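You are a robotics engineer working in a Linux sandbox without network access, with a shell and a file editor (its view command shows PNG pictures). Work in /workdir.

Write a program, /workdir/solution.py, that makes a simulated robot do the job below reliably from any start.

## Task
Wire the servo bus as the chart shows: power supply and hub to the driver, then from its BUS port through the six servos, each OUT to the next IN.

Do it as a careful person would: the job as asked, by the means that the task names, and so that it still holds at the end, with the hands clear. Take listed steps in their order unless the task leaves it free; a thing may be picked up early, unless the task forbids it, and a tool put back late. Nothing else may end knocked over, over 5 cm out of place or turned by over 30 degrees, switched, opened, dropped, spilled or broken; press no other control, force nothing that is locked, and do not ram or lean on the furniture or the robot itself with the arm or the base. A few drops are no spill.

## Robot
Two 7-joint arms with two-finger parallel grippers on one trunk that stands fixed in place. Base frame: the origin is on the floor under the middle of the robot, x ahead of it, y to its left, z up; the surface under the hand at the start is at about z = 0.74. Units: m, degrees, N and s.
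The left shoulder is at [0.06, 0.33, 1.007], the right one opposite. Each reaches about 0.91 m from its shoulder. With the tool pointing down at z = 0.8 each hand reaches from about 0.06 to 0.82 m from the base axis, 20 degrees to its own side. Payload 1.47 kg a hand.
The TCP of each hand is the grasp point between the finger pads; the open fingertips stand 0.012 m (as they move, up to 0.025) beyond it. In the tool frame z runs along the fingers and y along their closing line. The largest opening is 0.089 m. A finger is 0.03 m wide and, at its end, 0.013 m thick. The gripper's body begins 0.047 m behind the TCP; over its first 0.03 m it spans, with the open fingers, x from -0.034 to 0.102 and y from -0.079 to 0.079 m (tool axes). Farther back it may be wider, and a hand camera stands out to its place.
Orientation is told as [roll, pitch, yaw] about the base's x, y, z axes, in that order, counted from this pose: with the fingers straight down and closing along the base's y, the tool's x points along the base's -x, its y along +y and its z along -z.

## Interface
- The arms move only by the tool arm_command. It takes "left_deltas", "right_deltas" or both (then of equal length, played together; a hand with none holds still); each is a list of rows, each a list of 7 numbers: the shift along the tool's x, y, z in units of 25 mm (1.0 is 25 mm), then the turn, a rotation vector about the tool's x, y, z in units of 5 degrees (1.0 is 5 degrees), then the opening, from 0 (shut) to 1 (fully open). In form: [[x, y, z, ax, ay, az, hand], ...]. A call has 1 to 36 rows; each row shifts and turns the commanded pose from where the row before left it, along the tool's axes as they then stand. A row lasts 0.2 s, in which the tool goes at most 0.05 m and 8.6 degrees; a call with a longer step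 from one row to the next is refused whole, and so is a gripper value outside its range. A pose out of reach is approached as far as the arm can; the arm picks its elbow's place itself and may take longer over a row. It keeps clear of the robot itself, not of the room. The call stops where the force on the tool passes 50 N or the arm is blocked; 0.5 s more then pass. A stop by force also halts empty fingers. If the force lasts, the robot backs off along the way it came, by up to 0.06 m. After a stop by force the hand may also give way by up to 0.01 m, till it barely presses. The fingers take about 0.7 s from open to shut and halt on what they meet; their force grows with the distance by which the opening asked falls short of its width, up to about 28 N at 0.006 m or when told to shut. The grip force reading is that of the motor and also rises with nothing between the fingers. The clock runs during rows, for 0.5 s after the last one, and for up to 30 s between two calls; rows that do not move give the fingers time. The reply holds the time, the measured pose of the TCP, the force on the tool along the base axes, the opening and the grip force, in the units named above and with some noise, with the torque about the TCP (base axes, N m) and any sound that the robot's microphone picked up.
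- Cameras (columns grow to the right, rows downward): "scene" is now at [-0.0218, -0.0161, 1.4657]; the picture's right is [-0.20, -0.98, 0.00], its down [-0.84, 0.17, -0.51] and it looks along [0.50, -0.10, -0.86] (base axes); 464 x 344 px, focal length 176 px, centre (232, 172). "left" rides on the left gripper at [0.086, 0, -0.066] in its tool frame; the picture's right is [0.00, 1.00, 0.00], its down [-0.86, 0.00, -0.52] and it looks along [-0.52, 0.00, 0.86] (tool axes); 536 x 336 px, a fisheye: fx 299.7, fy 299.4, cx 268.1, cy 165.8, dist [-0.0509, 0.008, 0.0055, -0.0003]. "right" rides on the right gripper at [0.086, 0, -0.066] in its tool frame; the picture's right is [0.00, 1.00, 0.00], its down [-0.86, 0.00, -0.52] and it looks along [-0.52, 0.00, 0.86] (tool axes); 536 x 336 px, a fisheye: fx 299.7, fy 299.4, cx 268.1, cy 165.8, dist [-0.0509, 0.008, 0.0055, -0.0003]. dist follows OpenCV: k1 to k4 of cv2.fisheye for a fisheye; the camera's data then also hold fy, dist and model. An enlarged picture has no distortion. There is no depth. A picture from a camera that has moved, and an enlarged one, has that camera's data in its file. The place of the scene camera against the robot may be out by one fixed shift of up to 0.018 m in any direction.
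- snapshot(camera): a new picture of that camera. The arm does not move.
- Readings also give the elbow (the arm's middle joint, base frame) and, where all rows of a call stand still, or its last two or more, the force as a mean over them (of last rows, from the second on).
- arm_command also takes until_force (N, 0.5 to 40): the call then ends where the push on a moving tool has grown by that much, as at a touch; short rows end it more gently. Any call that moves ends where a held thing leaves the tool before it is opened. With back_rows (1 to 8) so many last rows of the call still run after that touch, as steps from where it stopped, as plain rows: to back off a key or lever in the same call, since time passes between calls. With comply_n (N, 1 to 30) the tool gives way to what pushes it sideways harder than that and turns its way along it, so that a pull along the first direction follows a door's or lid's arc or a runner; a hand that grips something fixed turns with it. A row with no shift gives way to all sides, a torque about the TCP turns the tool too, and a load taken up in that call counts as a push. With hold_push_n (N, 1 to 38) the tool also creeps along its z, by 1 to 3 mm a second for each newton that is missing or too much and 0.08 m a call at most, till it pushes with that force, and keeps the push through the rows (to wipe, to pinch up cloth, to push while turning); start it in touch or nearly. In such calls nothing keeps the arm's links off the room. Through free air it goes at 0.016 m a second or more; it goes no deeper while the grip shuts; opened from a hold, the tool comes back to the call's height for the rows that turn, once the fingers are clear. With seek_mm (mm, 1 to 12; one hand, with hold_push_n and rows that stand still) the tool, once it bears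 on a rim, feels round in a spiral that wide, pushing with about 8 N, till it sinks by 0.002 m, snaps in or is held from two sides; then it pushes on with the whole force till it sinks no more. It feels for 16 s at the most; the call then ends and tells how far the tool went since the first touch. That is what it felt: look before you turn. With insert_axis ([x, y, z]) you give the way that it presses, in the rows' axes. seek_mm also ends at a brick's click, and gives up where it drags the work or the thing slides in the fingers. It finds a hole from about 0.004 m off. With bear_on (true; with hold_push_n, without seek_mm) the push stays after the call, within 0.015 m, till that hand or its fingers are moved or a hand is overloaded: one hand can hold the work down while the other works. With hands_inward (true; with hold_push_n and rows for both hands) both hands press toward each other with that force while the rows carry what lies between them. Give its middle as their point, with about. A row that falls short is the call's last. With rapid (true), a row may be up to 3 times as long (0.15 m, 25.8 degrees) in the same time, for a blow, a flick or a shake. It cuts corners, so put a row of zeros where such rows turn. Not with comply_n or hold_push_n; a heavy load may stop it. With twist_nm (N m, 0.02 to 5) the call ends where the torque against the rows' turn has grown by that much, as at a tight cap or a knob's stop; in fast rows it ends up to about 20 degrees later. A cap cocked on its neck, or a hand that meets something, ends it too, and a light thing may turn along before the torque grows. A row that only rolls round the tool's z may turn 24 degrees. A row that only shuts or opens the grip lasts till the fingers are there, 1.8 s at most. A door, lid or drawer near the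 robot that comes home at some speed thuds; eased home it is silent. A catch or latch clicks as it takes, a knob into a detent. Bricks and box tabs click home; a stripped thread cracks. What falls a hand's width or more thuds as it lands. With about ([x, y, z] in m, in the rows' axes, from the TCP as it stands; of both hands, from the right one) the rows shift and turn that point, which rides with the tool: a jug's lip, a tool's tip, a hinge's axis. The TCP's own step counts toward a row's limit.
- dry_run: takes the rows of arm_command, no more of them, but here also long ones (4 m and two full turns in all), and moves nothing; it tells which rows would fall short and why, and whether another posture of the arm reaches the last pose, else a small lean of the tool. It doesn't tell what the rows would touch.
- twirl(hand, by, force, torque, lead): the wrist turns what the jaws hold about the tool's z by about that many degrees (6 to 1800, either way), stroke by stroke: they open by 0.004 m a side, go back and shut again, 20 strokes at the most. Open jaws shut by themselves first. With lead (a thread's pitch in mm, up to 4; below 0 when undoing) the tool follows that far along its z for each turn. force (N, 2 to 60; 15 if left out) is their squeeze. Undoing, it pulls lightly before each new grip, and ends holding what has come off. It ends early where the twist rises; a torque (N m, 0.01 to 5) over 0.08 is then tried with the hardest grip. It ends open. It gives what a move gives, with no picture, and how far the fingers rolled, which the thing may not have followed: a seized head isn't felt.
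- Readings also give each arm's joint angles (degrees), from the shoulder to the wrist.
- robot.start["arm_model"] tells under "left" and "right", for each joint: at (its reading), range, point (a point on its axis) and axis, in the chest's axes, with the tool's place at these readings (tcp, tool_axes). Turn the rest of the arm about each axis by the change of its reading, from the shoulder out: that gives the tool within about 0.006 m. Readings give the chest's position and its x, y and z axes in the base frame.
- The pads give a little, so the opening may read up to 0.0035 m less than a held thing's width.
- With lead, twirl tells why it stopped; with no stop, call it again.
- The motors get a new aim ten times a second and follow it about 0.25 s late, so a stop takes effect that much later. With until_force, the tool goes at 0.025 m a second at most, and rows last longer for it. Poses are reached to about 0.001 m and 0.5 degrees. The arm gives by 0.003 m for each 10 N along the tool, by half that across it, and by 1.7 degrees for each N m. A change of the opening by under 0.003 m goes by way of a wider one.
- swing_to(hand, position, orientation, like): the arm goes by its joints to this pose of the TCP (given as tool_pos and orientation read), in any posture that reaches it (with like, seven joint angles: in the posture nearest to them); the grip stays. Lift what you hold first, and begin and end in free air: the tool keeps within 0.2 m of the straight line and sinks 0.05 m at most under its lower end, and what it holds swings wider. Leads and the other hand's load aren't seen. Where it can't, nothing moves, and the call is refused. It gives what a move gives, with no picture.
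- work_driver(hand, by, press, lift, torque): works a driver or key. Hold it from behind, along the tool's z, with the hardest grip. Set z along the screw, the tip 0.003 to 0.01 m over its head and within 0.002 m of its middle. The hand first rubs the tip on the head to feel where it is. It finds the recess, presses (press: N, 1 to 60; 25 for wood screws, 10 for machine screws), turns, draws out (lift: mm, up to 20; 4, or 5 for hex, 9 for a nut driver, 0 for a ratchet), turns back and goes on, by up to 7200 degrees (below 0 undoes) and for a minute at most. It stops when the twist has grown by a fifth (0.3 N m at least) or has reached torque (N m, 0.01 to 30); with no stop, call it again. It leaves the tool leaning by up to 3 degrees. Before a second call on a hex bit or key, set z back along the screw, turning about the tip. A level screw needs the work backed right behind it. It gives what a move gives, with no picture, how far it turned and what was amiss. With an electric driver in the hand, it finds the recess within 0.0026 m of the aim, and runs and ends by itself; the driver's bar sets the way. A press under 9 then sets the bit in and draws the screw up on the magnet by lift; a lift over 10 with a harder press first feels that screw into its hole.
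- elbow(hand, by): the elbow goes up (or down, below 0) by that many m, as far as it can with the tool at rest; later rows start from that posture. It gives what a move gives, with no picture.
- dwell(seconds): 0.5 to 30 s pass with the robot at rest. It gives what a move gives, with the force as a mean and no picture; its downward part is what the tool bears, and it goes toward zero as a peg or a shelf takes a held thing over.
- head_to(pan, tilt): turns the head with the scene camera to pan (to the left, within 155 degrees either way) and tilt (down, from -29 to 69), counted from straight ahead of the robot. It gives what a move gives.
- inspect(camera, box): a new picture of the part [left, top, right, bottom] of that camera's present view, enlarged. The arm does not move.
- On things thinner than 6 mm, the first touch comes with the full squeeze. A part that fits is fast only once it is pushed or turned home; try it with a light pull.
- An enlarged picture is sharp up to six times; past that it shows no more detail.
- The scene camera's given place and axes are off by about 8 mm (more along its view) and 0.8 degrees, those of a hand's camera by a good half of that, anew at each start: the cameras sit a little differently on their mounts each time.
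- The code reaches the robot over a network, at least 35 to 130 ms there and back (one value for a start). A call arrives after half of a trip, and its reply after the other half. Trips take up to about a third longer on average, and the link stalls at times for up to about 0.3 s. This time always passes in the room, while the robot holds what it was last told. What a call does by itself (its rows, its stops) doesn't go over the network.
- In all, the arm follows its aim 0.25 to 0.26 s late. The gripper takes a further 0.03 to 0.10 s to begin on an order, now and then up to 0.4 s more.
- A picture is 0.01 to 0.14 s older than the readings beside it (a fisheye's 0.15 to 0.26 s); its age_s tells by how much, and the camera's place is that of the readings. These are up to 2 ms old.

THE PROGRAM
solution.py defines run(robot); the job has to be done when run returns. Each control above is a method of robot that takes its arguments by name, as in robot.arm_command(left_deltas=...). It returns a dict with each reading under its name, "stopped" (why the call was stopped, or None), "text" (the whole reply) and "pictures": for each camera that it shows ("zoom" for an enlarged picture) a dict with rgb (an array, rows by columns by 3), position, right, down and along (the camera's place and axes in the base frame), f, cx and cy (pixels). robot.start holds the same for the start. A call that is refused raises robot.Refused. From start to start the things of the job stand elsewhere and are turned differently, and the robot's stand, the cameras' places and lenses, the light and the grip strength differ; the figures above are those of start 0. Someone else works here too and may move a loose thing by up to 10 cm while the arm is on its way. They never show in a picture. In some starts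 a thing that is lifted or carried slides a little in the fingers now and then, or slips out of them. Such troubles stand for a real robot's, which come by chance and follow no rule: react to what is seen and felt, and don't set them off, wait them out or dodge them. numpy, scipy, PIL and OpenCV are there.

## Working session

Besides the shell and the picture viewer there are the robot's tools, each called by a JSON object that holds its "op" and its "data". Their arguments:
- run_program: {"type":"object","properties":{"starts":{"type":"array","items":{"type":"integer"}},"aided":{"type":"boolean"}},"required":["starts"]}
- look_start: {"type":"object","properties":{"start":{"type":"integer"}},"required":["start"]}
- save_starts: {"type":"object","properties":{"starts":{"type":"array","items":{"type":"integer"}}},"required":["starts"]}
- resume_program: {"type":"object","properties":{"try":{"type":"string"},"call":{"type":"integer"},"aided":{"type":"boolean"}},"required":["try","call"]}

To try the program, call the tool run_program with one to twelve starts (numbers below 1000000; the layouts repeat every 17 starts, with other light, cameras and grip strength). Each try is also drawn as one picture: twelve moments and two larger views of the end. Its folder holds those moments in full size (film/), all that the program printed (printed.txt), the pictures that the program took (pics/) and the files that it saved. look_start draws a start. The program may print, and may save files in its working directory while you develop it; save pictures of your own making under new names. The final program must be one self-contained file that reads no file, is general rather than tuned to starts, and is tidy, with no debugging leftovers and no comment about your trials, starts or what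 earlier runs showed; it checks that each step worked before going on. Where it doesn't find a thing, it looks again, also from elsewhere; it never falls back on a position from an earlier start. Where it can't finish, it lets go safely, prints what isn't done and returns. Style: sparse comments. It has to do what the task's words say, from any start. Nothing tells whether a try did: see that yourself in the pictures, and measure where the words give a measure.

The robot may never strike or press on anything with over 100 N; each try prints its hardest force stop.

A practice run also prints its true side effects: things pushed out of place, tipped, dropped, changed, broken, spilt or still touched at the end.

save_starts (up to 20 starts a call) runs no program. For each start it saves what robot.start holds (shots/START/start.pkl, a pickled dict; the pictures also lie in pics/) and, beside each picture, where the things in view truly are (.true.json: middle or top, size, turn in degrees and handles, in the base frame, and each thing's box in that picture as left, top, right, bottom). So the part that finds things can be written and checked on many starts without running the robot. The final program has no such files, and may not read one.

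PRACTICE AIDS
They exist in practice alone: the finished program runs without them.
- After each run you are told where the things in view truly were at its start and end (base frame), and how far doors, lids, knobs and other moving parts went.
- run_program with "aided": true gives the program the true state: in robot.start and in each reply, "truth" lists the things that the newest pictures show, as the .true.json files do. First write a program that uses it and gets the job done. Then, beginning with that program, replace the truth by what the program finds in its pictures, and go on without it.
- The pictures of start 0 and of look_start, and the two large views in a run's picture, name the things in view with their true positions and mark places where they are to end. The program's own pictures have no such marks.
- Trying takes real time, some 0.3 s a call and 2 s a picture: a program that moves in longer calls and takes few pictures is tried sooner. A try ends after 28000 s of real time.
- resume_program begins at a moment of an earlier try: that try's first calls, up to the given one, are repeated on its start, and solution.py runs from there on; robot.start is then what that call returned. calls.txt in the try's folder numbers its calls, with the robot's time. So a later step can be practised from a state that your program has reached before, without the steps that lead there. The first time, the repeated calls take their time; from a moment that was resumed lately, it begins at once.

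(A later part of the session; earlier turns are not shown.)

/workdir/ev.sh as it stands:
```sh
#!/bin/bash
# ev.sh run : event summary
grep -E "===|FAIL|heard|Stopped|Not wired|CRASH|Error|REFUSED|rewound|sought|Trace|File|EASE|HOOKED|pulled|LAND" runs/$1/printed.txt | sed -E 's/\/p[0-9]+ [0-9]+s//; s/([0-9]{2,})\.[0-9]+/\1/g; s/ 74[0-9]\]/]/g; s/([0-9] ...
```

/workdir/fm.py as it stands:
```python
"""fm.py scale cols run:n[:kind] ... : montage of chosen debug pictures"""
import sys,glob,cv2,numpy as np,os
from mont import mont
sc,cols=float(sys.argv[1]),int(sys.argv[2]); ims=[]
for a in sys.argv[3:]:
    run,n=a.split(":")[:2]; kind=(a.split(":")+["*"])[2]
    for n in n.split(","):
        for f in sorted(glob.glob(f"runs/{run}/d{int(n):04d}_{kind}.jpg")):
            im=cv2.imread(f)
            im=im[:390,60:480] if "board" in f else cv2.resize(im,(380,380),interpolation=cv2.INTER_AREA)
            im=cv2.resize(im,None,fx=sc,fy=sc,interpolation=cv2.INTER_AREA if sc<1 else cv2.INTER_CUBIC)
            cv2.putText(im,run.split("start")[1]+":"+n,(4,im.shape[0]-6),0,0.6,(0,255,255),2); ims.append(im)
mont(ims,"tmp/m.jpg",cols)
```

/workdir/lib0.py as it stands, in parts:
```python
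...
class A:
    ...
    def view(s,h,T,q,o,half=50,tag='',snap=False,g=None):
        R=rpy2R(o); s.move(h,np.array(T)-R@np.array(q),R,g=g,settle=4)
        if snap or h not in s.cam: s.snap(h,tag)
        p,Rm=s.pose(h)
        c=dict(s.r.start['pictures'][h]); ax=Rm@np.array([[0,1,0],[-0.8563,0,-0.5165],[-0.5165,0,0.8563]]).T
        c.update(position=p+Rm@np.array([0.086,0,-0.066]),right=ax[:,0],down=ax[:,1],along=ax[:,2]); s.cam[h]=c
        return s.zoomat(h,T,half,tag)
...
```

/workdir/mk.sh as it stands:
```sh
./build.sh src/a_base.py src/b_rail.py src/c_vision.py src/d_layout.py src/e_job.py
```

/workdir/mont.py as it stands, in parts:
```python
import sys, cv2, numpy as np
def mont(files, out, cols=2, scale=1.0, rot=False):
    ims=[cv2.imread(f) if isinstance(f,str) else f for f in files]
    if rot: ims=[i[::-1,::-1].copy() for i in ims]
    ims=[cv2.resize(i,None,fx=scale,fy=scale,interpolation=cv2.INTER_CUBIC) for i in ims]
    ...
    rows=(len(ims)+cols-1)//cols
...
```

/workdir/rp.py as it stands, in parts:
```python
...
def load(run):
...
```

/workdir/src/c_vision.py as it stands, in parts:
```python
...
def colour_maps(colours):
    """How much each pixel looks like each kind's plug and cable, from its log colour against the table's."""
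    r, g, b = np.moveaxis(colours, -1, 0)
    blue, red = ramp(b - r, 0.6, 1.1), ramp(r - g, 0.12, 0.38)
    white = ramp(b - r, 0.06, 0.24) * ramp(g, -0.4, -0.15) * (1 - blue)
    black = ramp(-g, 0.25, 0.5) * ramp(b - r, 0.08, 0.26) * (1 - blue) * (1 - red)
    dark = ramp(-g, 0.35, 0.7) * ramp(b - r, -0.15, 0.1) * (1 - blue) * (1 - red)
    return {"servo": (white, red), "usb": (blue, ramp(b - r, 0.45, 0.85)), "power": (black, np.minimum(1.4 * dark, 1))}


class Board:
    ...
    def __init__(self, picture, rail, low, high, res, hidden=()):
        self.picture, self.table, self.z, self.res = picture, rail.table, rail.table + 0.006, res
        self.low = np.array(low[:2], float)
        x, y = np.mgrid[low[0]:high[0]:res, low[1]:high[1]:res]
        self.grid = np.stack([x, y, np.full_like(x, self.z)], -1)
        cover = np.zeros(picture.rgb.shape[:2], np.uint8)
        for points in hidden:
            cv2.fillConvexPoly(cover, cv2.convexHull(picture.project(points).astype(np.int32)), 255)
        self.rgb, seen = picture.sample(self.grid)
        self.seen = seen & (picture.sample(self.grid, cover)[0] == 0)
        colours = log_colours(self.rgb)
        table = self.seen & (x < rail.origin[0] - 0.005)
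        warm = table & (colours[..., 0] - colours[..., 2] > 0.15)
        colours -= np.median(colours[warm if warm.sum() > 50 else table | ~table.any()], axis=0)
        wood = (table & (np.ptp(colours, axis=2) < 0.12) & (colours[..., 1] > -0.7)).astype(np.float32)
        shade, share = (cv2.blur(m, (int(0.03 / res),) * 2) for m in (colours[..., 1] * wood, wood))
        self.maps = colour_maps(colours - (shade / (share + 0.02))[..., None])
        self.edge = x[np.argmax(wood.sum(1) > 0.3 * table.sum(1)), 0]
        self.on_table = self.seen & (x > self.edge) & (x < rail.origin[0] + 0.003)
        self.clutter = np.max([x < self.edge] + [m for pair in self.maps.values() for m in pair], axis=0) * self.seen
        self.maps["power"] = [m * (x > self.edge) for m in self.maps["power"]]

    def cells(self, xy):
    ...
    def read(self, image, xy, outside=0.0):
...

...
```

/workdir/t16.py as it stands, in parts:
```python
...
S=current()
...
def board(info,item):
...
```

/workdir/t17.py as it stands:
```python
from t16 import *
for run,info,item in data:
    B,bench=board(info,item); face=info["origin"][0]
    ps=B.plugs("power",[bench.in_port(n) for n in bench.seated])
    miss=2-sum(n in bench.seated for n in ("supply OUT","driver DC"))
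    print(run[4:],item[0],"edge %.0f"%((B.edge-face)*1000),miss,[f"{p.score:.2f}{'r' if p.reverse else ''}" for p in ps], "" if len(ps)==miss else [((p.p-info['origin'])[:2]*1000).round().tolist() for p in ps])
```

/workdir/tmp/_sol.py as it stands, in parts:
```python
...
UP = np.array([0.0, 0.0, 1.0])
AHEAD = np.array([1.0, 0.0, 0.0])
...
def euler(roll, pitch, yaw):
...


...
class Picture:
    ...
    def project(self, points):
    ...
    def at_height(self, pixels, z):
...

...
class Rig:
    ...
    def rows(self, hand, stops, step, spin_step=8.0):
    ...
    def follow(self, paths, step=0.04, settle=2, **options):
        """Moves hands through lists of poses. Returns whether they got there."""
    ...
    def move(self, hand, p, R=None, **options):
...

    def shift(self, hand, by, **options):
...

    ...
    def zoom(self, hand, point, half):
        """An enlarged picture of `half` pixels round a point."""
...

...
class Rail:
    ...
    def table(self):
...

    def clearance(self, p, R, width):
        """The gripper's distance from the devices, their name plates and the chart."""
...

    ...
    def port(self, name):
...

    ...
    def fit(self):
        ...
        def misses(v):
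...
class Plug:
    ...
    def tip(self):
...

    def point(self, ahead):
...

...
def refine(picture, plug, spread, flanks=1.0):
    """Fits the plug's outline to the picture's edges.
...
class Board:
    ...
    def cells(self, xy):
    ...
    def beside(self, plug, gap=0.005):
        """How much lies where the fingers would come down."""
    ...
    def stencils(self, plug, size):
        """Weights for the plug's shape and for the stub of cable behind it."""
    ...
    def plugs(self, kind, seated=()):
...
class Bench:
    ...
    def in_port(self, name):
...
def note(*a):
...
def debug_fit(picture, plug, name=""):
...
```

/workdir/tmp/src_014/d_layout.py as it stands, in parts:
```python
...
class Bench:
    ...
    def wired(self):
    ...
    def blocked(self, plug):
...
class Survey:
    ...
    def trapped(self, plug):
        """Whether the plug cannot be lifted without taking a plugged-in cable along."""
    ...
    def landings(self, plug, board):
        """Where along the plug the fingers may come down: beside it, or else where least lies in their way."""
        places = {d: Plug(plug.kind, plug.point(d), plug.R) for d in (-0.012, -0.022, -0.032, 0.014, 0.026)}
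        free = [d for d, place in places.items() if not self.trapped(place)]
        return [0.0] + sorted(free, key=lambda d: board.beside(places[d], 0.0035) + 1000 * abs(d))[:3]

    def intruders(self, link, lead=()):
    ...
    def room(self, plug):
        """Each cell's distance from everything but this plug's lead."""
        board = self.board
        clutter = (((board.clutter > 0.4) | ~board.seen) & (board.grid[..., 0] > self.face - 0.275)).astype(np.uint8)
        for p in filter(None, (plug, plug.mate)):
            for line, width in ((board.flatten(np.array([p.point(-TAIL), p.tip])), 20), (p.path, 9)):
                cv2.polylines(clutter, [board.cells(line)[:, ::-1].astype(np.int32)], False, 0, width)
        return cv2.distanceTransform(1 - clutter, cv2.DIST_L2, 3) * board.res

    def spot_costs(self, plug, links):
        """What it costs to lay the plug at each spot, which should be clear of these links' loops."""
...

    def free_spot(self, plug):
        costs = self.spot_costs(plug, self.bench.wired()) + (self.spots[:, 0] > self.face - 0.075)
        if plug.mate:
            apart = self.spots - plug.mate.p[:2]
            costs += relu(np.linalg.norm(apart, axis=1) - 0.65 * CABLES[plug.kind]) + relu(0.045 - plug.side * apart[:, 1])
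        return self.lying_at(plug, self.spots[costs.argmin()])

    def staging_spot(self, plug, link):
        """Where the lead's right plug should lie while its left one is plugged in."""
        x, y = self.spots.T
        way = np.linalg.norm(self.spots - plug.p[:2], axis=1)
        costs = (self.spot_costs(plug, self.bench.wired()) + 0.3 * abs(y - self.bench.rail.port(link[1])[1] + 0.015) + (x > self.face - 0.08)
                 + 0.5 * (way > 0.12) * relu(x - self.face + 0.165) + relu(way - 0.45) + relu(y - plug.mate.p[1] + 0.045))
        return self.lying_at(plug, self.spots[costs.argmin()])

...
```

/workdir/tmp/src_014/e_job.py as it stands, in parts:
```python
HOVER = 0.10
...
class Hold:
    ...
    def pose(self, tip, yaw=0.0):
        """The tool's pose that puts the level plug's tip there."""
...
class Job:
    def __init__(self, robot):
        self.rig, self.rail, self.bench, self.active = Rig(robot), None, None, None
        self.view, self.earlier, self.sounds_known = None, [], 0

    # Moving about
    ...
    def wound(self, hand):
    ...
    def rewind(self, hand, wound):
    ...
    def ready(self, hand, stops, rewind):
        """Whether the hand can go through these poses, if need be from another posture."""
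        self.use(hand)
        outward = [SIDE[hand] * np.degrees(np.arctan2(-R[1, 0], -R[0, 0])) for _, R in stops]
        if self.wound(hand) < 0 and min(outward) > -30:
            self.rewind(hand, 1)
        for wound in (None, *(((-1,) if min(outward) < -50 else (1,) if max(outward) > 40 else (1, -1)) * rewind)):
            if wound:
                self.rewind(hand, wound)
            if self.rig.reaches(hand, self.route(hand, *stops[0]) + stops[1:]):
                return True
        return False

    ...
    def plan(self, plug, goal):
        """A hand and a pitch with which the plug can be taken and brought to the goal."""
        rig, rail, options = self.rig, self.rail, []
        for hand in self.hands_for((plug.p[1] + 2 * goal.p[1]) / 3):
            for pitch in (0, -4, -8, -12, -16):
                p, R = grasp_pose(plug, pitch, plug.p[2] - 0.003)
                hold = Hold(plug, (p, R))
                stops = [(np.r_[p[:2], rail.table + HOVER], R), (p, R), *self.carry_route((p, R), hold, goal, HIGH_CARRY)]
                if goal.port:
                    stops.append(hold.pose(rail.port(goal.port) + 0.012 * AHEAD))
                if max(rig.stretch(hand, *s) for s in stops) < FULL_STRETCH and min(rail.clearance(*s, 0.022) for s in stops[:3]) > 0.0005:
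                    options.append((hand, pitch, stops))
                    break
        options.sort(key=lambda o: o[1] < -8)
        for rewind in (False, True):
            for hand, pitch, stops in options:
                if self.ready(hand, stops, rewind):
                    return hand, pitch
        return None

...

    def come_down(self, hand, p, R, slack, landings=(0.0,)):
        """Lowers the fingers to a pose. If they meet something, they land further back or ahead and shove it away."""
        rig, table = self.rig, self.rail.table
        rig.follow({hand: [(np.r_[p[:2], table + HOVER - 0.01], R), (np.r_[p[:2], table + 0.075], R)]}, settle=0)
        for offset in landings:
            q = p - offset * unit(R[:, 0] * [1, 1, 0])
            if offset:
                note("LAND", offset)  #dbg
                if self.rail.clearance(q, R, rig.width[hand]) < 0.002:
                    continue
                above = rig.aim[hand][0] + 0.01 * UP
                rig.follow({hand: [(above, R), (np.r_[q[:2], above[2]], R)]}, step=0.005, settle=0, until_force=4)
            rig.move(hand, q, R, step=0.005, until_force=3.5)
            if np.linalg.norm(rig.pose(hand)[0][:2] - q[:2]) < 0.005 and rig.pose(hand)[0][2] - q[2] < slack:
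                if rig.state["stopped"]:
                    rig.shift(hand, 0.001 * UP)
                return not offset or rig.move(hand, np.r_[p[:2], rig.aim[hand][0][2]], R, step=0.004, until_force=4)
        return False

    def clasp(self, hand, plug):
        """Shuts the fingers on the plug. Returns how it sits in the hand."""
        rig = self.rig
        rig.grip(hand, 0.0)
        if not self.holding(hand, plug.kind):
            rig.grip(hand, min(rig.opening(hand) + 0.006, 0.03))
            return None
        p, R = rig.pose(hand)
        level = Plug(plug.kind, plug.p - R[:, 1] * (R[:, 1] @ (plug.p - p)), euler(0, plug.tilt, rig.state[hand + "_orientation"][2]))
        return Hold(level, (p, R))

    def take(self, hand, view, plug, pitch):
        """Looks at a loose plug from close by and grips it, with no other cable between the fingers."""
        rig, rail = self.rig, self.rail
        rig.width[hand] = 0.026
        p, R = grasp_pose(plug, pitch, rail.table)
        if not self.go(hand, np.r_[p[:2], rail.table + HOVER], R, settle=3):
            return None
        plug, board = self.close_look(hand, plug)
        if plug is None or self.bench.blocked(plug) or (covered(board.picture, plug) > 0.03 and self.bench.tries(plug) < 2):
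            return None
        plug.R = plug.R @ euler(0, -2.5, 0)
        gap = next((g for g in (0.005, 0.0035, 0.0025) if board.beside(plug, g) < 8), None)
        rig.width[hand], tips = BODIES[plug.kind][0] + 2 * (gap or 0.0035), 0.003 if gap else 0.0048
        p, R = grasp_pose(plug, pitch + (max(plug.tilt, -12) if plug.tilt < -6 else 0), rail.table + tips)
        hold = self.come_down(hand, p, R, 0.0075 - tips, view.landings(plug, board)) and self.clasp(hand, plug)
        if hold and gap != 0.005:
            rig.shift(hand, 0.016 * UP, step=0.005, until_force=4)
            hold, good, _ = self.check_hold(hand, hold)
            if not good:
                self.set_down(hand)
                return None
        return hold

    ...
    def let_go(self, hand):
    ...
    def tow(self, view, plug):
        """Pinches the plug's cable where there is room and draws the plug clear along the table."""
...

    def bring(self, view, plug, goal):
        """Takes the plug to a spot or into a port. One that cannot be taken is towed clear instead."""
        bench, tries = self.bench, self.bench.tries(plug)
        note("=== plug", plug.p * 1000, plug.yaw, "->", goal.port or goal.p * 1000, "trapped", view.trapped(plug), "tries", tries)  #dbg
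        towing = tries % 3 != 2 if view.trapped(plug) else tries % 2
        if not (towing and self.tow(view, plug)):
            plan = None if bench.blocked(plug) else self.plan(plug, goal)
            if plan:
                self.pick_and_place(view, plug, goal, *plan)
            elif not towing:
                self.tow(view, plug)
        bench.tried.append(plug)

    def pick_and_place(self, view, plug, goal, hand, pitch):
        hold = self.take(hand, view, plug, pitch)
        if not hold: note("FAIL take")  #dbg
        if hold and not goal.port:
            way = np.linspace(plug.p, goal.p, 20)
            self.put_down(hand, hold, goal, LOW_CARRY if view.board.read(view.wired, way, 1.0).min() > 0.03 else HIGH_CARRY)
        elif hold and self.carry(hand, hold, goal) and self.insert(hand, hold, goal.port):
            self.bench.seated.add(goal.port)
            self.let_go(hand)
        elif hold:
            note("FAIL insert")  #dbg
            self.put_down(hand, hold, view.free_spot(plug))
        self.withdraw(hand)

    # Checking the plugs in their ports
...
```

View /workdir/tmp/m.jpg

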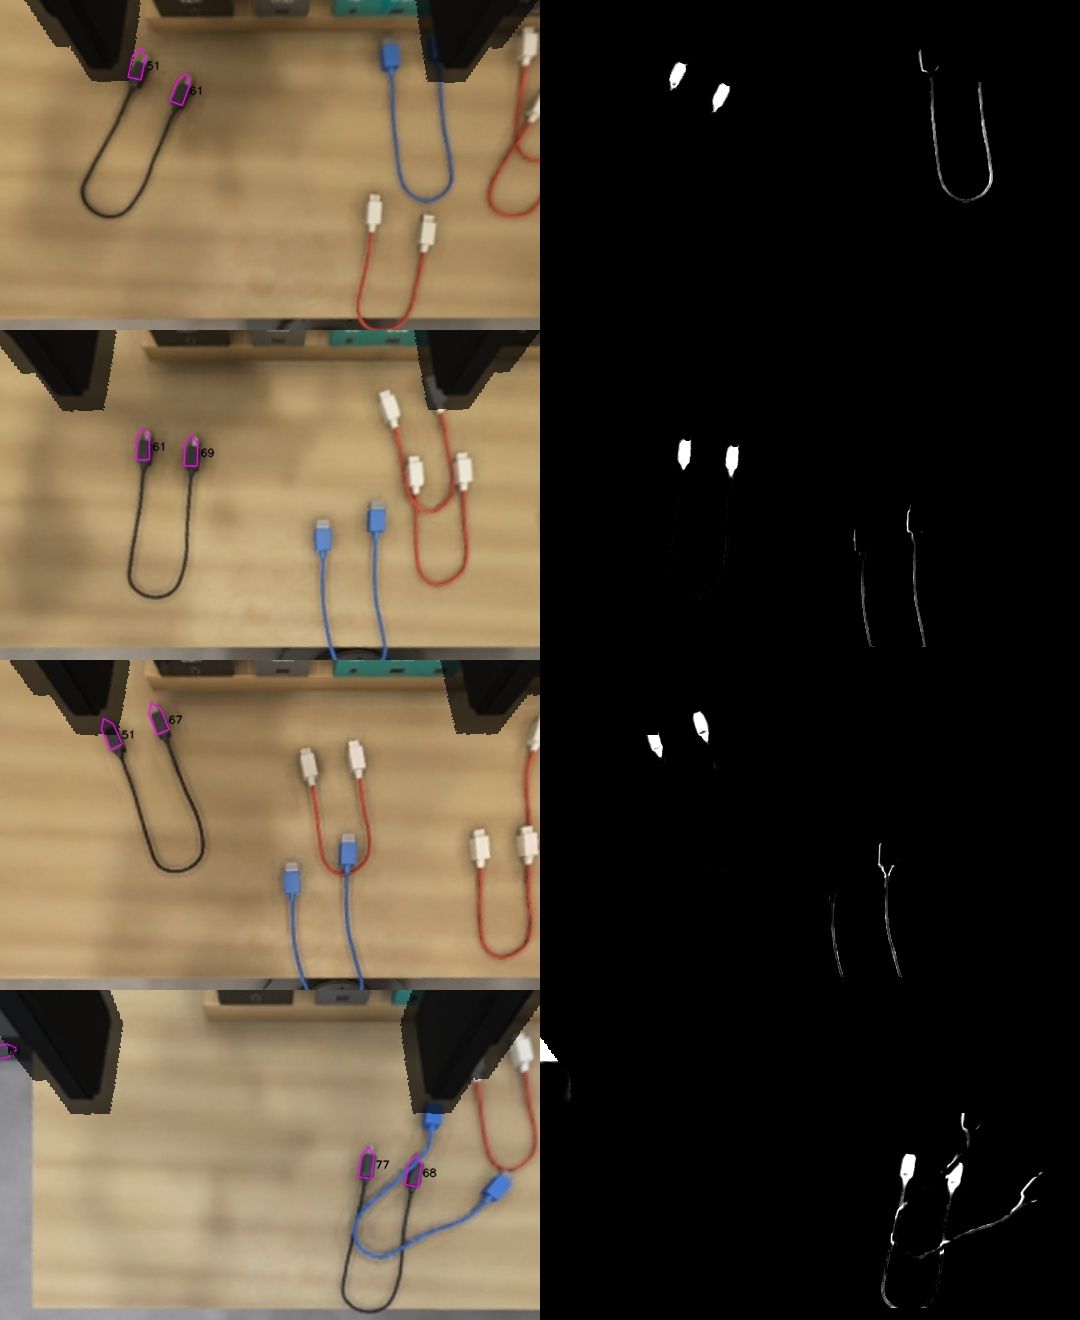

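```bash
cd /workdir && cat > t18.py <<'EOF'
from t16 import *
from mont import mont
ims=[]
want=[("014_start10",154),("014_start7",64),("014_start12",49),("014_start13",75)]
for run,info,item in data:
    if (run,item[0]) not in want: continue
    B,bench=board(info,item)
    for p in B.plugs("power",[bench.in_port(n) for n in bench.seated])[:2]:
        size=36; sh,stub=B.stencils(p,size); c=np.round(B.cells(p.p)).astype(int)
        cut=lambda m:cv2.getRectSubPix(m,(73,73),(float(c[1]),float(c[0])))
        m0,m1=[cut((m*B.seen).astype(np.float32)) for m in B.maps["power"]]
        print(run,p.score,"in",(m0*np.maximum(sh,0)).sum(),"border",(m0*np.minimum(sh,0)).sum(),"stub",(m1*stub).sum())
        a=cut(np.ascontiguousarray(B.rgb[...,::-1])); b=np.dstack([m0*255,(sh>0)*128+(stub>0)*128,(sh<0)*128]).astype(np.uint8)
        ims+=[cv2.resize(np.vstack([b,a])[::-1,::-1],None,fx=2.6,fy=2.6,interpolation=cv2.INTER_NEAREST)]
mont(ims,"tmp/m.jpg",8)
EOF
python3 t18.py
```

```text
014_start10 0.6098389625549316 in 0.564309 border -0.00036482367 stub 0.78451765
014_start10 0.5129371881484985 in 0.49224645 border -0.011987945 stub 0.6436519
014_start12 0.8045427203178406 in 0.7576351 border -0.0024837274 stub 0.98777676
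014_start12 0.7769889831542969 in 0.7305213 border -0.00049889943 stub 0.9648551
014_start13 0.685533344745636 in 0.62757814 border -0.0015388739 stub 0.91270494
014_start13 0.613713264465332 in 0.59024096 border -0.0050545805 stub 0.72782063
014_start7 0.6687881350517273 in 0.6218397 border -0.0021567247 stub 0.881146
014_start7 0.5056493282318115 in 0.43064198 border -0.0039904024 stub 0.8216404
```

View /workdir/tmp/m.jpg

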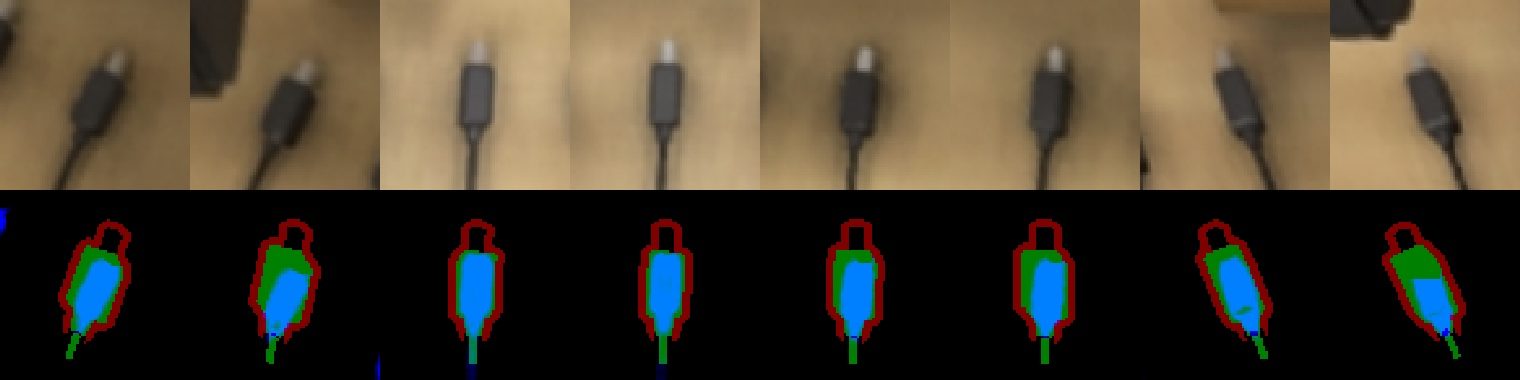

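```bash
cd /workdir && cat > t19.py <<'EOF'
from t16 import *
ramp=S.ramp
def variant(k):
    def colour_maps(colours):
        r, g, b = np.moveaxis(colours, -1, 0)
        blue, red = ramp(b - r, 0.6, 1.1), ramp(r - g, 0.12, 0.38)
        white = ramp(b - r, 0.06, 0.24) * ramp(g, -0.4, -0.15) * (1 - blue)
        dark = ramp(-g, 0.35, 0.7) * ramp(b - r, -0.15, 0.1) * (1 - blue) * (1 - red)
        black=[dark,
          np.maximum(ramp(-g, 0.25, 0.5) * ramp(b - r, 0.08, 0.26),ramp(-g,0.6,0.9)),
          ramp(-g+1.5*(b-r),0.45,0.85)*ramp(-g,0.15,0.4),
          ramp(-g+1.5*(b-r),0.3,0.7)*ramp(-g,0.15,0.4),
          ramp(-g+(b-r),0.35,0.7)*ramp(-g,0.15,0.4),
          ramp(-g+(b-r),0.25,0.6)*ramp(-g,0.15,0.4),
          ][k]*(1-blue)*(1-red)
        return {"servo": (white, red), "usb": (blue, ramp(b - r, 0.45, 0.85)), "power": (black, np.minimum(1.4 * dark, 1))}
    return colour_maps
sub=[d for d in data if not(d[0]=="014_start12" and d[2][0]>130)]
for k in range(6):
    S.colour_maps=variant(k); real=[];false=[];lost=0
    for run,info,item in sub:
        B,bench=board(info,item)
        ps=B.plugs("power",[bench.in_port(n) for n in bench.seated])
        miss=2-sum(n in bench.seated for n in ("supply OUT","driver DC"))
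        real+=[p.score for p in ps[:miss]]; false+=[round(p.score,2) for p in ps[miss:]]; lost+=max(0,miss-len(ps))
    print(k,"real",np.percentile(real,[0,5,25,50]).round(2),"lost",lost,"false",sorted(false)[::-1][:8],len(false),flush=True)
EOF
python3 t19.py
```

```text
0 real [0.5  0.54 0.64 0.69] lost 4 false [0.63] 1
1 real [0.56 0.67 0.71 0.75] lost 0 false [0.61, 0.5] 2
2 real [0.61 0.72 0.78 0.82] lost 0 false [0.6, 0.51] 2
3 real [0.65 0.72 0.82 0.85] lost 0 false [0.6, 0.57, 0.53, 0.51, 0.51] 5
4 real [0.64 0.74 0.81 0.84] lost 0 false [0.6, 0.55, 0.51, 0.51, 0.5] 5
5 real [0.67 0.73 0.82 0.85] lost 0 false [0.6, 0.58, 0.54, 0.53, 0.51, 0.51] 6
```

```bash
cd /workdir && python3 - <<'EOF'
p='src/c_vision.py'; s=open(p).read()
s=s.replace('''    black = ramp(-g, 0.25, 0.5) * ramp(b - r, 0.08, 0.26) * (1 - blue) * (1 - red)
''','''    black = ramp(1.5 * (b - r) - g, 0.45, 0.85) * ramp(-g, 0.15, 0.4) * (1 - blue) * (1 - red)
''')
s=s.replace('''        self.edge = x[np.argmax(wood.sum(1) > 0.3 * table.sum(1)), 0]
        self.on_table = self.seen & (x > self.edge) & (x < rail.origin[0] + 0.003)
        self.clutter = np.max([x < self.edge] + [m for pair in self.maps.values() for m in pair], axis=0) * self.seen
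        self.maps["power"] = [m * (x > self.edge) for m in self.maps["power"]]
''','''        rows, cols = (wood.sum(k) > 0.3 * table.sum(k) for k in (1, 0))
        self.floor = np.outer(rows.cumsum(), cols.cumsum() * cols[::-1].cumsum()[::-1]) == 0
        self.on_table = self.seen & ~self.floor & (x < rail.origin[0] + 0.003)
        self.clutter = np.max([self.floor] + [m for pair in self.maps.values() for m in pair], axis=0) * self.seen
        self.maps["power"] = [m * ~self.floor for m in self.maps["power"]]
''')
open(p,'w').write(s)
EOF
python3 t17.py | awk '{ if (NF>7 || $0 ~ /0\.5|r'"'"'/) print }' | cut -c1-150; ./lg.sh 014_start10 378 400 170 | grep -v pair; python3 fm.py 1 4 014_start10:380,381,382,383,384,385,386,387,388,389,390,391,392,393
```

```text
#378 right at [0.3715 -0.2553 0.7704] [0 -0.1 -79.3] off [-0.2 -0.8 0.4] F [-0.04 0.45 0.04] o195
#379 right at [0.37 -0.2415 0.7697] [0 -0.1 -79.3] off [0.9 -0.8 -0.4] F [0.31 0.01 -0.16] o195
#380 right grip 0 -> 13 27.3 F [0.04 -0.01 0.25]
#381 right at [0.3693 -0.241 0.7855] [-0.3 0.1 -78.9] off [-0 -0.1 -0.5] F [0.17 -0.19 0.03] o13
#382 hold [-6.089 2.379e-14 23.79] -> [-3.448 0.7893 26.54] tilt 6.615 6.172 0.7484 covered 0
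#384 right at [0.4901 -0.1588 0.8206] [0 -5.8 0] off [0.1 0.6 0.2] F [0.4 0.5 0.1] o13
#385 right at [0.4899 -0.159 0.8023] [0 -5.8 0] off [-0.1 0.4 1.6] F [0.24 -0.39 0.12] o13
#386 hold [-3.448 0.7893 26.54] -> [-3.867 0.7261 26.13] tilt 0.273 1.071 0.8024 covered 0
#386 rim [-0 0.02354 -0.3825] 0.4237
#387 right at [0.4958 -0.1592 0.7998] [-0.2 -6.6 0] off [0.5 0.3 0.2] F [-0.7 -0.1 -0.9] o13
#388 right at [0.5063 -0.1584 0.7968] [-0.1 -6.3 0.2] off [-11.7 1 -2.8] F [-0.8 0.1 -2.6] o13 stopped in row 11 (right hand): the force on the tool changed by as much as
#388 pushed [6.791 0.9624 -3.57] of 7
#389 sought [6.734 0.2774 -3.76] stopped in row 3 (right hand): it sank and bears again, or is held from two sides; the commanded pose is now the measured one
#390 right at [0.491 -0.158 0.7973] [-0.3 -4.2 0] off [0.5 0.9 -0.2] F [0.12 -0.06 -0.14] o13
#391 right at [0.4885 -0.1597 0.8007] [0.1 -7 0] off [-0.8 -0.4 0.6] F [0.15 0.2 -0.17] o13
#392 hold [-3.867 0.7261 26.13] -> [-4.29 0.5382 26.3] tilt -0.1281 0.5224 0.7984 covered 0
#392 rim [-0 -0.2387 0.1442] 0.8254
#393 right at [0.4949 -0.1596 0.8003] [0 -7.5 0] off [0.1 -0.3 0.2] F [0.6 -0.8 0.4] o13
#394 right at [0.5042 -0.1601 0.7974] [0.1 -6.8 0.3] off [-13.3 -0.7 -2.8] F [-0.2 0.6 -5] o13 stopped in row 11 (right hand): the force on the tool changed by as much as
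#394 pushed [5.352 -0.5169 -3.221] of 7
#395 sought [7.064 -0.09181 -3.929] stopped in row 3 (right hand): it sank and bears again, or is held from two sides; the commanded pose is now the measured one
#396 right at [0.4904 -0.1593 0.7982] [0.1 -4 -0.1] off [0.3 0.2 0.3] F [-0.24 0.06 0.13] o13
#397 right at [0.4878 -0.1593 0.801] [-0.2 -7.5 -0.1] off [-0.7 0.1 0.7] F [0.14 0.04 0.08] o13
#398 hold [-4.29 0.5382 26.3] -> [-4.23 0.5425 26.51] tilt 0.02123 1.317 0.8082 covered 0
#398 rim [-0 0.068 -0.09934] 0.8616
#399 right at [0.4936 -0.1591 0.7994] [-0.1 -8.8 -0.1] off [-0.6 0 -0.5] F [0.5 -0.4 0.3] o13
#400 right at [0.5055 -0.1588 0.797] [0 -7.9 0.1] off [-11.9 0.3 -2.7] F [-1.3 0.9 -0.2] o13 stopped in row 10 (right hand): the force on the tool changed by as much as w
#400 pushed [7.114 0.3587 -3.512] of 7
Traceback (most recent call last):
  File "/workdir/t17.py", line 6, in <module>
    print(run[4:],item[0],"edge %.0f"%((B.edge-face)*1000),miss,[f"{p.score:.2f}{'r' if p.reverse else ''}" for p in ps], "" if len(ps)==miss else [((p.p-info['origin'])[:2]*1000).round().tolist() for p in ps])
                                        ^^^^^^
AttributeError: 'Board' object has no attribute 'edge'
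```

View /workdir/tmp/m.jpg

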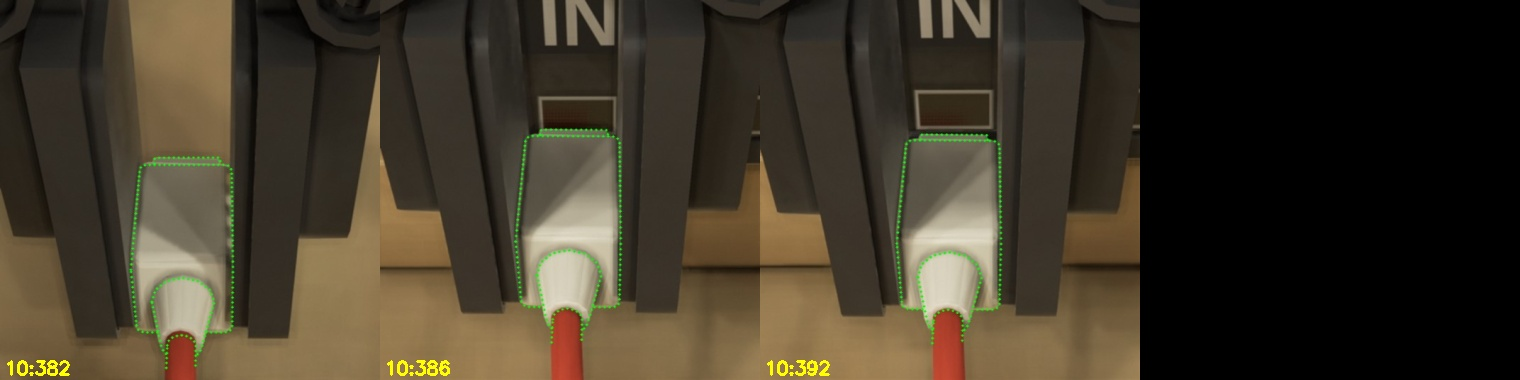

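```bash
cd /workdir && cat > t20.py <<'EOF'
import pickle,glob,numpy as np
for run in sorted(glob.glob("runs/014_*")):
    log=pickle.load(open(run+"/log.pkl","rb")); k=0
    if run.endswith("10"): print([ (j["range"]) if isinstance(j,dict) else j for j in (log[0][2]["arm_model"]["right"]["range"],)], log[0][2]["arm_model"]["left"]["range"])
    rng={h:np.array(log[0][2]["arm_model"][h]["range"]) for h in ("left","right")}
    s=[]
    for n,kw,r in log[1:]:
        if "refused" in r: continue
        k+=1
        if n=="arm_command" and kw.get("until_force")==15:
            h="left" if "left_deltas" in kw else "right"; q=np.array(r[h+"_joint angles"]); m=np.minimum(q-rng[h][:,0],rng[h][:,1]-q)
            if m.min()<14 or "snap" not in r["text"]: s.append(f"  #{k} {h[0]} {q.round().astype(int).tolist()} j{m.argmin()+1} {m.min():.0f} {'snap' if 'snap' in r['text'] else 'NO'} y {r[h+'_tool_pos'][1]:.2f} x {r[h+'_tool_pos'][0]:.2f} pitch {r[h+'_orientation'][1]:.0f}")
    print(run); print("\n".join(s))
EOF
python3 t20.py
```

```text
[[[-175.0, 175.0], [-116.0, 118.0], [-175.0, 175.0], [-3.0, 181.0], [-175.0, 175.0], [-95.0, 178.0], [-175.0, 175.0]]] [[-175.0, 175.0], [-116.0, 118.0], [-175.0, 175.0], [-3.0, 181.0], [-175.0, 175.0], [-95.0, 178.0], [-175.0, 175.0]]
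runs/014_start10
  #309 r [54, 31, -20, 106, 15, 47, -154] j7 21 NO y -0.01 x 0.51 pitch 2
  #388 r [139, -32, -117, 128, -50, 41, -123] j1 36 NO y -0.16 x 0.51 pitch -6
  #394 r [136, -34, -114, 129, -53, 42, -121] j1 39 NO y -0.16 x 0.50 pitch -7
  #400 r [136, -35, -113, 129, -57, 42, -118] j1 39 NO y -0.16 x 0.51 pitch -8
  #563 r [0, 14, -4, 131, 2, 37, 175] j7 0 snap y -0.36 x 0.51 pitch 2
  #583 r [-64, 23, 52, 129, -28, 41, -171] j7 4 snap y -0.42 x 0.51 pitch 1
  #667 r [110, -30, -113, 130, -41, 46, -155] j7 20 NO y -0.36 x 0.51 pitch 1
runs/014_start11
  #106 l [-18, 47, 26, 82, -23, 55, -166] j7 9 snap y 0.32 x 0.70 pitch -1
  #369 r [-11, 50, 25, 76, -22, 60, -162] j7 12 snap y -0.26 x 0.71 pitch 1
  #386 r [-17, 50, 25, 76, -22, 60, -168] j7 7 snap y -0.32 x 0.71 pitch 1
  #404 r [-18, 49, 24, 76, -21, 60, -171] j7 4 snap y -0.35 x 0.71 pitch 1
  #421 r [-28, 52, 32, 75, -29, 61, -172] j7 3 snap y -0.41 x 0.71 pitch 0
runs/014_start12
  #99 l [-123, -32, 143, 112, 27, 45, -175] j7 -0 snap y 0.12 x 0.56 pitch -0
runs/014_start13
  #229 l [162, -80, -94, 90, -80, 87, -109] j1 13 snap y 0.00 x 0.56 pitch 1
  #247 r [40, 77, -55, 35, -126, -83, 12] j6 12 snap y -0.06 x 0.56 pitch 1
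  #266 r [46, 33, -23, 104, 18, 50, -166] j7 9 snap y -0.09 x 0.56 pitch 3
  #283 r [39, 27, -20, 113, 13, 44, -169] j7 6 snap y -0.15 x 0.56 pitch 1
  #416 r [4, 21, -7, 120, 4, 40, 175] j7 -0 snap y -0.35 x 0.56 pitch 1
  #435 r [-44, 27, 37, 118, -24, 44, -173] j7 2 snap y -0.41 x 0.56 pitch 2
runs/014_start14
  #86 l [-3, 46, 12, 79, -10, 55, -169] j7 6 snap y 0.27 x 0.71 pitch -1
  #269 l [53, 89, -95, 57, 92, 97, 175] j7 -0 NO y 0.08 x 0.69 pitch 2
  #274 l [55, 89, -94, 61, 92, 91, 174] j7 1 snap y 0.08 x 0.71 pitch -3
  #293 l [37, 61, -25, 56, 22, 65, -165] j7 10 snap y 0.04 x 0.70 pitch -2
  #311 r [175, -86, -91, 55, -89, 88, -127] j1 -0 NO y -0.03 x 0.70 pitch -4
  #316 r [176, -86, -92, 54, -88, 89, -130] j1 -1 NO y -0.03 x 0.70 pitch -4
  #322 r [176, -86, -92, 54, -88, 88, -130] j1 -1 NO y -0.03 x 0.70 pitch -4
  #377 r [174, -85, -93, 55, -86, 88, -132] j1 1 snap y -0.05 x 0.70 pitch -3
  #394 r [167, -84, -93, 57, -83, 91, -136] j1 8 snap y -0.11 x 0.71 pitch 1
  #450 r [163, -85, -91, 61, -84, 92, -137] j1 12 snap y -0.14 x 0.71 pitch 1
  #567 r [2, 48, 2, 74, -2, 61, -175] j7 -0 snap y -0.28 x 0.71 pitch 3
  #602 r [-30, 54, 40, 76, -35, 63, -166] j7 9 snap y -0.37 x 0.71 pitch 0
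  #645 r [137, -63, -125, 70, -51, 71, -168] j7 7 snap y -0.46 x 0.71 pitch 1
runs/014_start15
  #210 l [167, -47, -127, 99, -44, 58, -124] j1 8 snap y 0.04 x 0.56 pitch 1
  #227 l [174, -57, -122, 88, -51, 66, -117] j1 1 snap y -0.02 x 0.56 pitch 1
  #437 r [-17, 21, 9, 121, -5, 39, 176] j7 -1 snap y -0.40 x 0.56 pitch 0
  #456 r [-57, 32, 46, 115, -31, 48, -173] j7 2 snap y -0.46 x 0.56 pitch 2
  #479 l [144, -57, -108, 108, -61, 66, -120] j1 31 NO y 0.12 x 0.55 pitch 0
runs/014_start16
  #101 l [-24, 51, 36, 79, -33, 60, -162] j7 13 snap y 0.32 x 0.71 pitch -0
  #385 r [-3, 49, 17, 75, -15, 59, -164] j7 11 snap y -0.23 x 0.71 pitch 1
  #468 r [-40, 62, 56, 73, -51, 71, -163] j7 12 snap y -0.41 x 0.71 pitch 1
runs/014_start2
  #121 l [60, 24, -37, 121, 22, 42, -171] j7 4 snap y 0.12 x 0.51 pitch 1
  #138 l [18, 13, -10, 133, 4, 34, -176] j7 -1 snap y 0.27 x 0.51 pitch -0
  #332 r [62, 25, -36, 120, 22, 42, -170] j7 6 snap y -0.11 x 0.51 pitch 1
  #387 r [47, 20, -31, 126, 17, 42, -176] j7 -1 snap y -0.20 x 0.51 pitch 3
  #467 r [98, -57, -98, 128, -66, 66, -142] j7 33 NO y -0.37 x 0.50 pitch 1
  #543 r [-23, 14, 14, 130, -6, 37, 176] j7 -1 snap y -0.40 x 0.51 pitch 2
  #562 r [100, -37, -114, 125, -46, 50, -164] j7 11 snap y -0.46 x 0.51 pitch 1
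runs/014_start3
  #150 l [10, 22, 2, 118, 0, 41, -168] j7 7 snap y 0.22 x 0.56 pitch 1
  #274 r [28, 30, 0, 107, 0, 44, -152] j7 23 NO y -0.07 x 0.55 pitch 0
  #718 r [103, -50, -114, 110, -55, 60, -166] j7 10 snap y -0.51 x 0.56 pitch 0
runs/014_start7
  #104 l [39, 29, -19, 108, 14, 48, -167] j7 8 snap y 0.12 x 0.56 pitch 3
  #121 l [14, 20, -7, 123, 3, 37, -176] j7 -0 snap y 0.27 x 0.55 pitch -1
  #139 l [13, 23, 3, 117, -2, 41, -163] j7 12 snap y 0.19 x 0.56 pitch 1
  #193 l [172, -59, -119, 88, -53, 67, -116] j1 2 snap y -0.02 x 0.56 pitch 1
  #211 r [62, 40, -40, 99, 32, 55, -171] j7 4 snap y -0.05 x 0.56 pitch 2
  #228 r [52, 32, -32, 107, 23, 48, -172] j7 3 snap y -0.11 x 0.56 pitch 2
  #319 r [137, -45, -115, 114, -50, 57, -132] j1 38 NO y -0.20 x 0.55 pitch 2
runs/014_start8
  #156 l [34, 14, -22, 132, 10, 34, -176] j7 -1 snap y 0.24 x 0.51 pitch -1
  #238 l [167, -50, -120, 103, -48, 60, -114] j1 8 snap y 0.00 x 0.51 pitch 2
  #277 r [53, 24, -26, 118, 16, 42, -163] j7 12 snap y -0.09 x 0.51 pitch 1
  #294 r [46, 20, -24, 124, 13, 40, -167] j7 8 snap y -0.15 x 0.51 pitch 1
  #311 r [40, 18, -22, 126, 11, 38, -169] j7 6 snap y -0.17 x 0.51 pitch 1
  #328 r [29, 15, -17, 130, 7, 37, -174] j7 2 snap y -0.24 x 0.51 pitch 1
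runs/014_start9
  #326 r [-127, -20, 145, 127, 18, 39, -176] j7 -0 snap y -0.18 x 0.51 pitch 1
  #420 r [42, 17, -38, 131, 17, 38, 171] j7 4 snap y -0.30 x 0.51 pitch 1
  #439 r [-44, 18, 40, 130, -18, 39, -170] j7 4 snap y -0.36 x 0.51 pitch 2
```

```bash
cd /workdir && python3 - <<'EOF'
p='src/e_job.py'; s=open(p).read()
def rep(a,b):
    global s
    assert s.count(a)==1,(s.count(a),a)
    s=s.replace(a,b)
rep('''        if self.wound(hand) < 0 and min(outward) > -30:
            self.rewind(hand, 1)
''','''        contorted = (np.abs(self.rig.state[hand + "_joint angles"][:3]) > [150, 75, 150]).any()
        if contorted or self.wound(hand) < 0 and min(outward) > -30:
            self.rewind(hand, 1)
''')
rep('''        options.sort(key=lambda o: o[1] < -8)
''','''        options.sort(key=lambda o: (self.misses.count((o[0], goal.port)), o[1] < -8))
''')
rep('''        self.view, self.earlier, self.sounds_known = None, [], 0
''','''        self.view, self.earlier, self.misses, self.sounds_known = None, [], [], 0
''')
a=s.index('    def come_down('); b=s.index('    def clasp(')
s=s[:a]+'''    def land(self, hand, p, R, slack):
        """Lowers the fingers to a pose, or to within `slack` of it."""
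        rig = self.rig
        rig.move(hand, p, R, step=0.005, until_force=3.5)
        off = rig.pose(hand)[0] - p
        landed = np.linalg.norm(off[:2]) < 0.005 and off[2] < slack
        if landed and rig.state["stopped"]:
            rig.shift(hand, 0.001 * UP)
        return landed

    def come_down(self, hand, p, R, slack):
        self.rig.follow({hand: [(np.r_[p[:2], self.rail.table + z], R) for z in (HOVER - 0.01, 0.075)]}, settle=0)
        return self.land(hand, p, R, slack)

    def shove(self, hand, plug, p, R, slack, landings):
        """Lands further back or ahead and slides up to the plug, shoving aside what lies by it. Returns the plug as it then lies."""
        rig, ahead = self.rig, euler(0, 0, plug.yaw)[:, 0]
        for q in (p + offset * ahead for offset in landings):
            if self.rail.clearance(q, R, rig.width[hand]) > 0.002:
                note("LAND", (q - p) @ ahead)  #dbg
                above = rig.aim[hand][0] + 0.01 * UP
                rig.follow({hand: [(above, R), (np.r_[q[:2], above[2]], R)]}, step=0.005, settle=0, until_force=4)
                if self.land(hand, q, R, slack):
                    break
        else:
            return None
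        for _ in range(3):
            if not rig.move(hand, np.r_[p[:2], rig.aim[hand][0][2]], R, step=0.004, settle=3, until_force=4):
                break
            picture = rig.zoom(hand, plug.p, 55)
            seen = max((refine(picture, Plug(plug.kind, plug.point(x), plug.R), [0.001, 0.002, 0.002, 2, 2, 4], flanks=0.0)
                        for x in (-0.005, 0, 0.005)), key=lambda fit: fit.score)
            moved = ahead * (ahead @ (picture.at_height(picture.project(seen.p), plug.p[2]) - plug.p))
            note("shoved", moved @ ahead * 1000, seen.score)  #dbg
            debug_fit(picture, seen)  #dbg
            p, plug = p + moved, Plug(plug.kind, plug.p + moved, plug.R)
            if np.linalg.norm(moved) < 0.0015:
                return plug
        return None

'''+s[b:]
rep('''        hold = self.come_down(hand, p, R, 0.0075 - tips, view.landings(plug, board)) and self.clasp(hand, plug)
        if hold and gap != 0.005:
''','''        if not self.come_down(hand, p, R, 0.0075 - tips):
            plug = self.shove(hand, plug, p, R, 0.0075 - tips, view.landings(plug, board))
        hold = plug and self.clasp(hand, plug)
        if hold and plug.tip[0] > rail.origin[0] - 0.014:
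            rig.shift(hand, (rail.origin[0] - 0.016 - plug.tip[0]) * AHEAD, step=0.004, until_force=4)
        if hold and gap != 0.005:
''')
a=s.index('    def bring('); b=s.index('    def pick_and_place(')
s=s[:a]+'''    def bring(self, view, plug, goal):
        """Takes the plug to a spot or into a port. One that cannot be taken is towed clear instead."""
        bench, tries = self.bench, self.bench.tries(plug)
        note("=== plug", plug.p * 1000, plug.yaw, "->", goal.port or goal.p * 1000, "trapped", view.trapped(plug), "tries", tries)  #dbg
        towing = tries % 3 != 2 if view.trapped(plug) else tries % 2
        if not (towing and self.tow(view, plug)):
            for place in () if bench.blocked(plug) else view.stages(plug, goal):
                plan = self.plan(plug, place)
                if plan:
                    if place is not goal: note("=== stage", place.p * 1000, place.yaw)  #dbg
                    self.pick_and_place(view, plug, place, *plan)
                    break
            else:
                if not towing:
                    self.tow(view, plug)
        bench.tried.append(plug)

'''+s[b:]
rep('''            self.bench.seated.add(goal.port)
            self.let_go(hand)
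        elif hold:
            note("FAIL insert")  #dbg
''','''            self.bench.seated.add(goal.port)
            self.bench.tested.add(goal.port)
            self.let_go(hand)
        elif hold:
            note("FAIL insert")  #dbg
            self.misses.append((hand, goal.port))
''')
open(p,'w').write(s)

p='src/d_layout.py'; s=open(p).read()
rep('''        return [0.0] + sorted(free, key=lambda d: board.beside(places[d], 0.0035) + 1000 * abs(d))[:3]
''','''        return sorted(free, key=lambda d: board.beside(places[d], 0.0035) + 1000 * abs(d))[:3]
''')
rep('''        """Where along the plug the fingers may come down: beside it, or else where least lies in their way."""
''','''        """Where else along the plug the fingers may come down, first where least lies in their way."""
''')
rep('''        clutter = (((board.clutter > 0.4) | ~board.seen) & (board.grid[..., 0] > self.face - 0.275)).astype(np.uint8)
''','''        clutter = (((board.clutter > 0.4) | ~board.seen) & (board.grid[..., 0] > self.face - 0.275)).astype(np.uint8)
        clutter[:, [0, -1]] = 1
''')
rep('''    def free_spot(self, plug):
        costs = self.spot_costs(plug, self.bench.wired()) + (self.spots[:, 0] > self.face - 0.075)
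''','''    def free_spot(self, plug, near=None):
        costs = self.spot_costs(plug, self.bench.wired()) + (self.spots[:, 0] > self.face - 0.075)
        if near:
            costs += 0.1 * abs(self.spots[:, 1] - near.p[1])
''')
rep('''    def staging_spot(self, plug, link):
''','''    def stages(self, plug, goal):
        """The goal, and then places on the way there, in case no hand can make the whole move."""
        yield goal
        for spot, yaw in ((self.free_spot(plug, goal), 0), (self.free_spot(plug), 0), (self.free_spot(plug), plug.yaw / 2)):
            if np.linalg.norm(spot.p - plug.p) > 0.03 or abs(yaw - plug.yaw) > 20:
                yield Plug(plug.kind, spot.p, euler(0, 0, yaw))

    def staging_spot(self, plug, link):
''')
open(p,'w').write(s)
EOF
grep -n "come_down\|landings" src/*.py
```

```text
src/d_layout.py:101:    def landings(self, plug, board):
src/e_job.py:230:    def come_down(self, hand, p, R, slack):
src/e_job.py:234:    def shove(self, hand, plug, p, R, slack, landings):
src/e_job.py:237:        for q in (p + offset * ahead for offset in landings):
src/e_job.py:285:        if not self.come_down(hand, p, R, 0.0075 - tips):
src/e_job.py:286:            plug = self.shove(hand, plug, p, R, 0.0075 - tips, view.landings(plug, board))
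src/e_job.py:501:        hold = self.come_down(hand, p, R, 0.003) and self.clasp(hand, Plug(plug.kind, plug.p, place.R))
```

```bash
cd /workdir && ./ev.sh 014_start10 | sed -n 1,60p | cut -c1-100; ls runs/014_start10/*board* | sed 's/.*d0//; s/_board.jpg//' | tr '\n' ' '
```

```text
#49 plug [416 11] 8 -> [319 -2.4]
#64 plug [175 362] -90 -> supply OUT RW RW RW RW RW RW RW RW RW RW RW RW RW RW RW RW RW RW
#154 plug [457 237] -26 -> driver DC SNAP
#172 plug [473 248] 52 -> supply OUT SNAP
#189 plug [496 30] 4 -> hub USB SNAP
#206 plug [339 47] -4 -> [319 45]
#219 plug [504 -8.4] -32 -> driver USB
#224 LAND -0.0
#229 FAIL insert
#236 plug [442 8.5] -44 -> driver USB SNAP
#253 plug [505 -106] -6 -> [319 -50]
#268 plug [503 -154] -6 -> [355 -296] RW
#284 plug [322 -4.9] -2 -> [319 -79]
#297 plug [312 30] 34 -> driver BUS SNAP
#310 sought [8.9 0.4 -2.5] stopped in row 3 (right hand): it sank and bears again, or is held from t
#316 plug [360 -96] -104 -> servo 1 IN SNAP
#334 plug [427 -152] 22 -> servo 1 OUT SNAP
#353 plug [428 -174] -44 -> [355 -98]
#358 LAND -0.0
#371 plug [370 -246] -80 -> servo 2 IN
#376 LAND 0.0
#389 sought [6.7 0.2 -3.7] stopped in row 3 (right hand): it sank and bears again, or is held from t
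#395 sought [7.0 -0.0 -3.9] stopped in row 3 (right hand): it sank and bears again, or is held from 
#401 sought [6.7 -0.3 -4.3] stopped in row 3 (right hand): it sank and bears again, or is held from 
#402 pulled 5.2 None
#404 FAIL insert
#411 plug [465 -180] -4 -> servo 2 IN SNAP
#428 plug [386 -181] -6 -> [355 -157]
#433 LAND 0.0
#435 LAND -0.0
#448 plug [412 -196] -6 -> servo 2 OUT
#453 LAND -0.0 SNAP
#468 plug [450 -267] -50 -> servo 3 IN SNAP
#482 HOOKED
#486 plug [354 -156] 0 -> [319 -341]
#500 plug [434 -354] 6 -> servo 3 OUT SNAP
#517 plug [450 -390] -56 -> servo 4 IN SNAP
#534 plug [320 -341] -6 -> [319 -441]
#547 plug [271 -310] 56 -> servo 4 OUT RW SNAP RW
#571 plug [365 -458] -100 -> servo 5 IN SNAP
#589 plug [366 -484] 10 -> servo 5 OUT SNAP
#607 plug [416 -544] -70 -> servo 6 IN SNAP RW
#650 reseat servo 4 OUT
#659 reseat servo 4 OUT
#668 sought [5.5 0.1 -0.0] stopped in row 3 (right hand): it sank and bears again, or is held from t
#669 pulled 1.5 stopped in row 6 (right hand): the force on the tool changed by as much as was asked
#670 heard: pop SNAP
049 064 154 172 189 206 219 236 253 268 284 297 316 334 353 371 411 428 448 468 486 500 517 534 547 571 589 607 624 
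```

```bash
cd /workdir && python3 fm.py 0.9 4 014_start10:49,236,253,268,284,297,316,334,353,371,428,448:board
```

```text
(no output)
```

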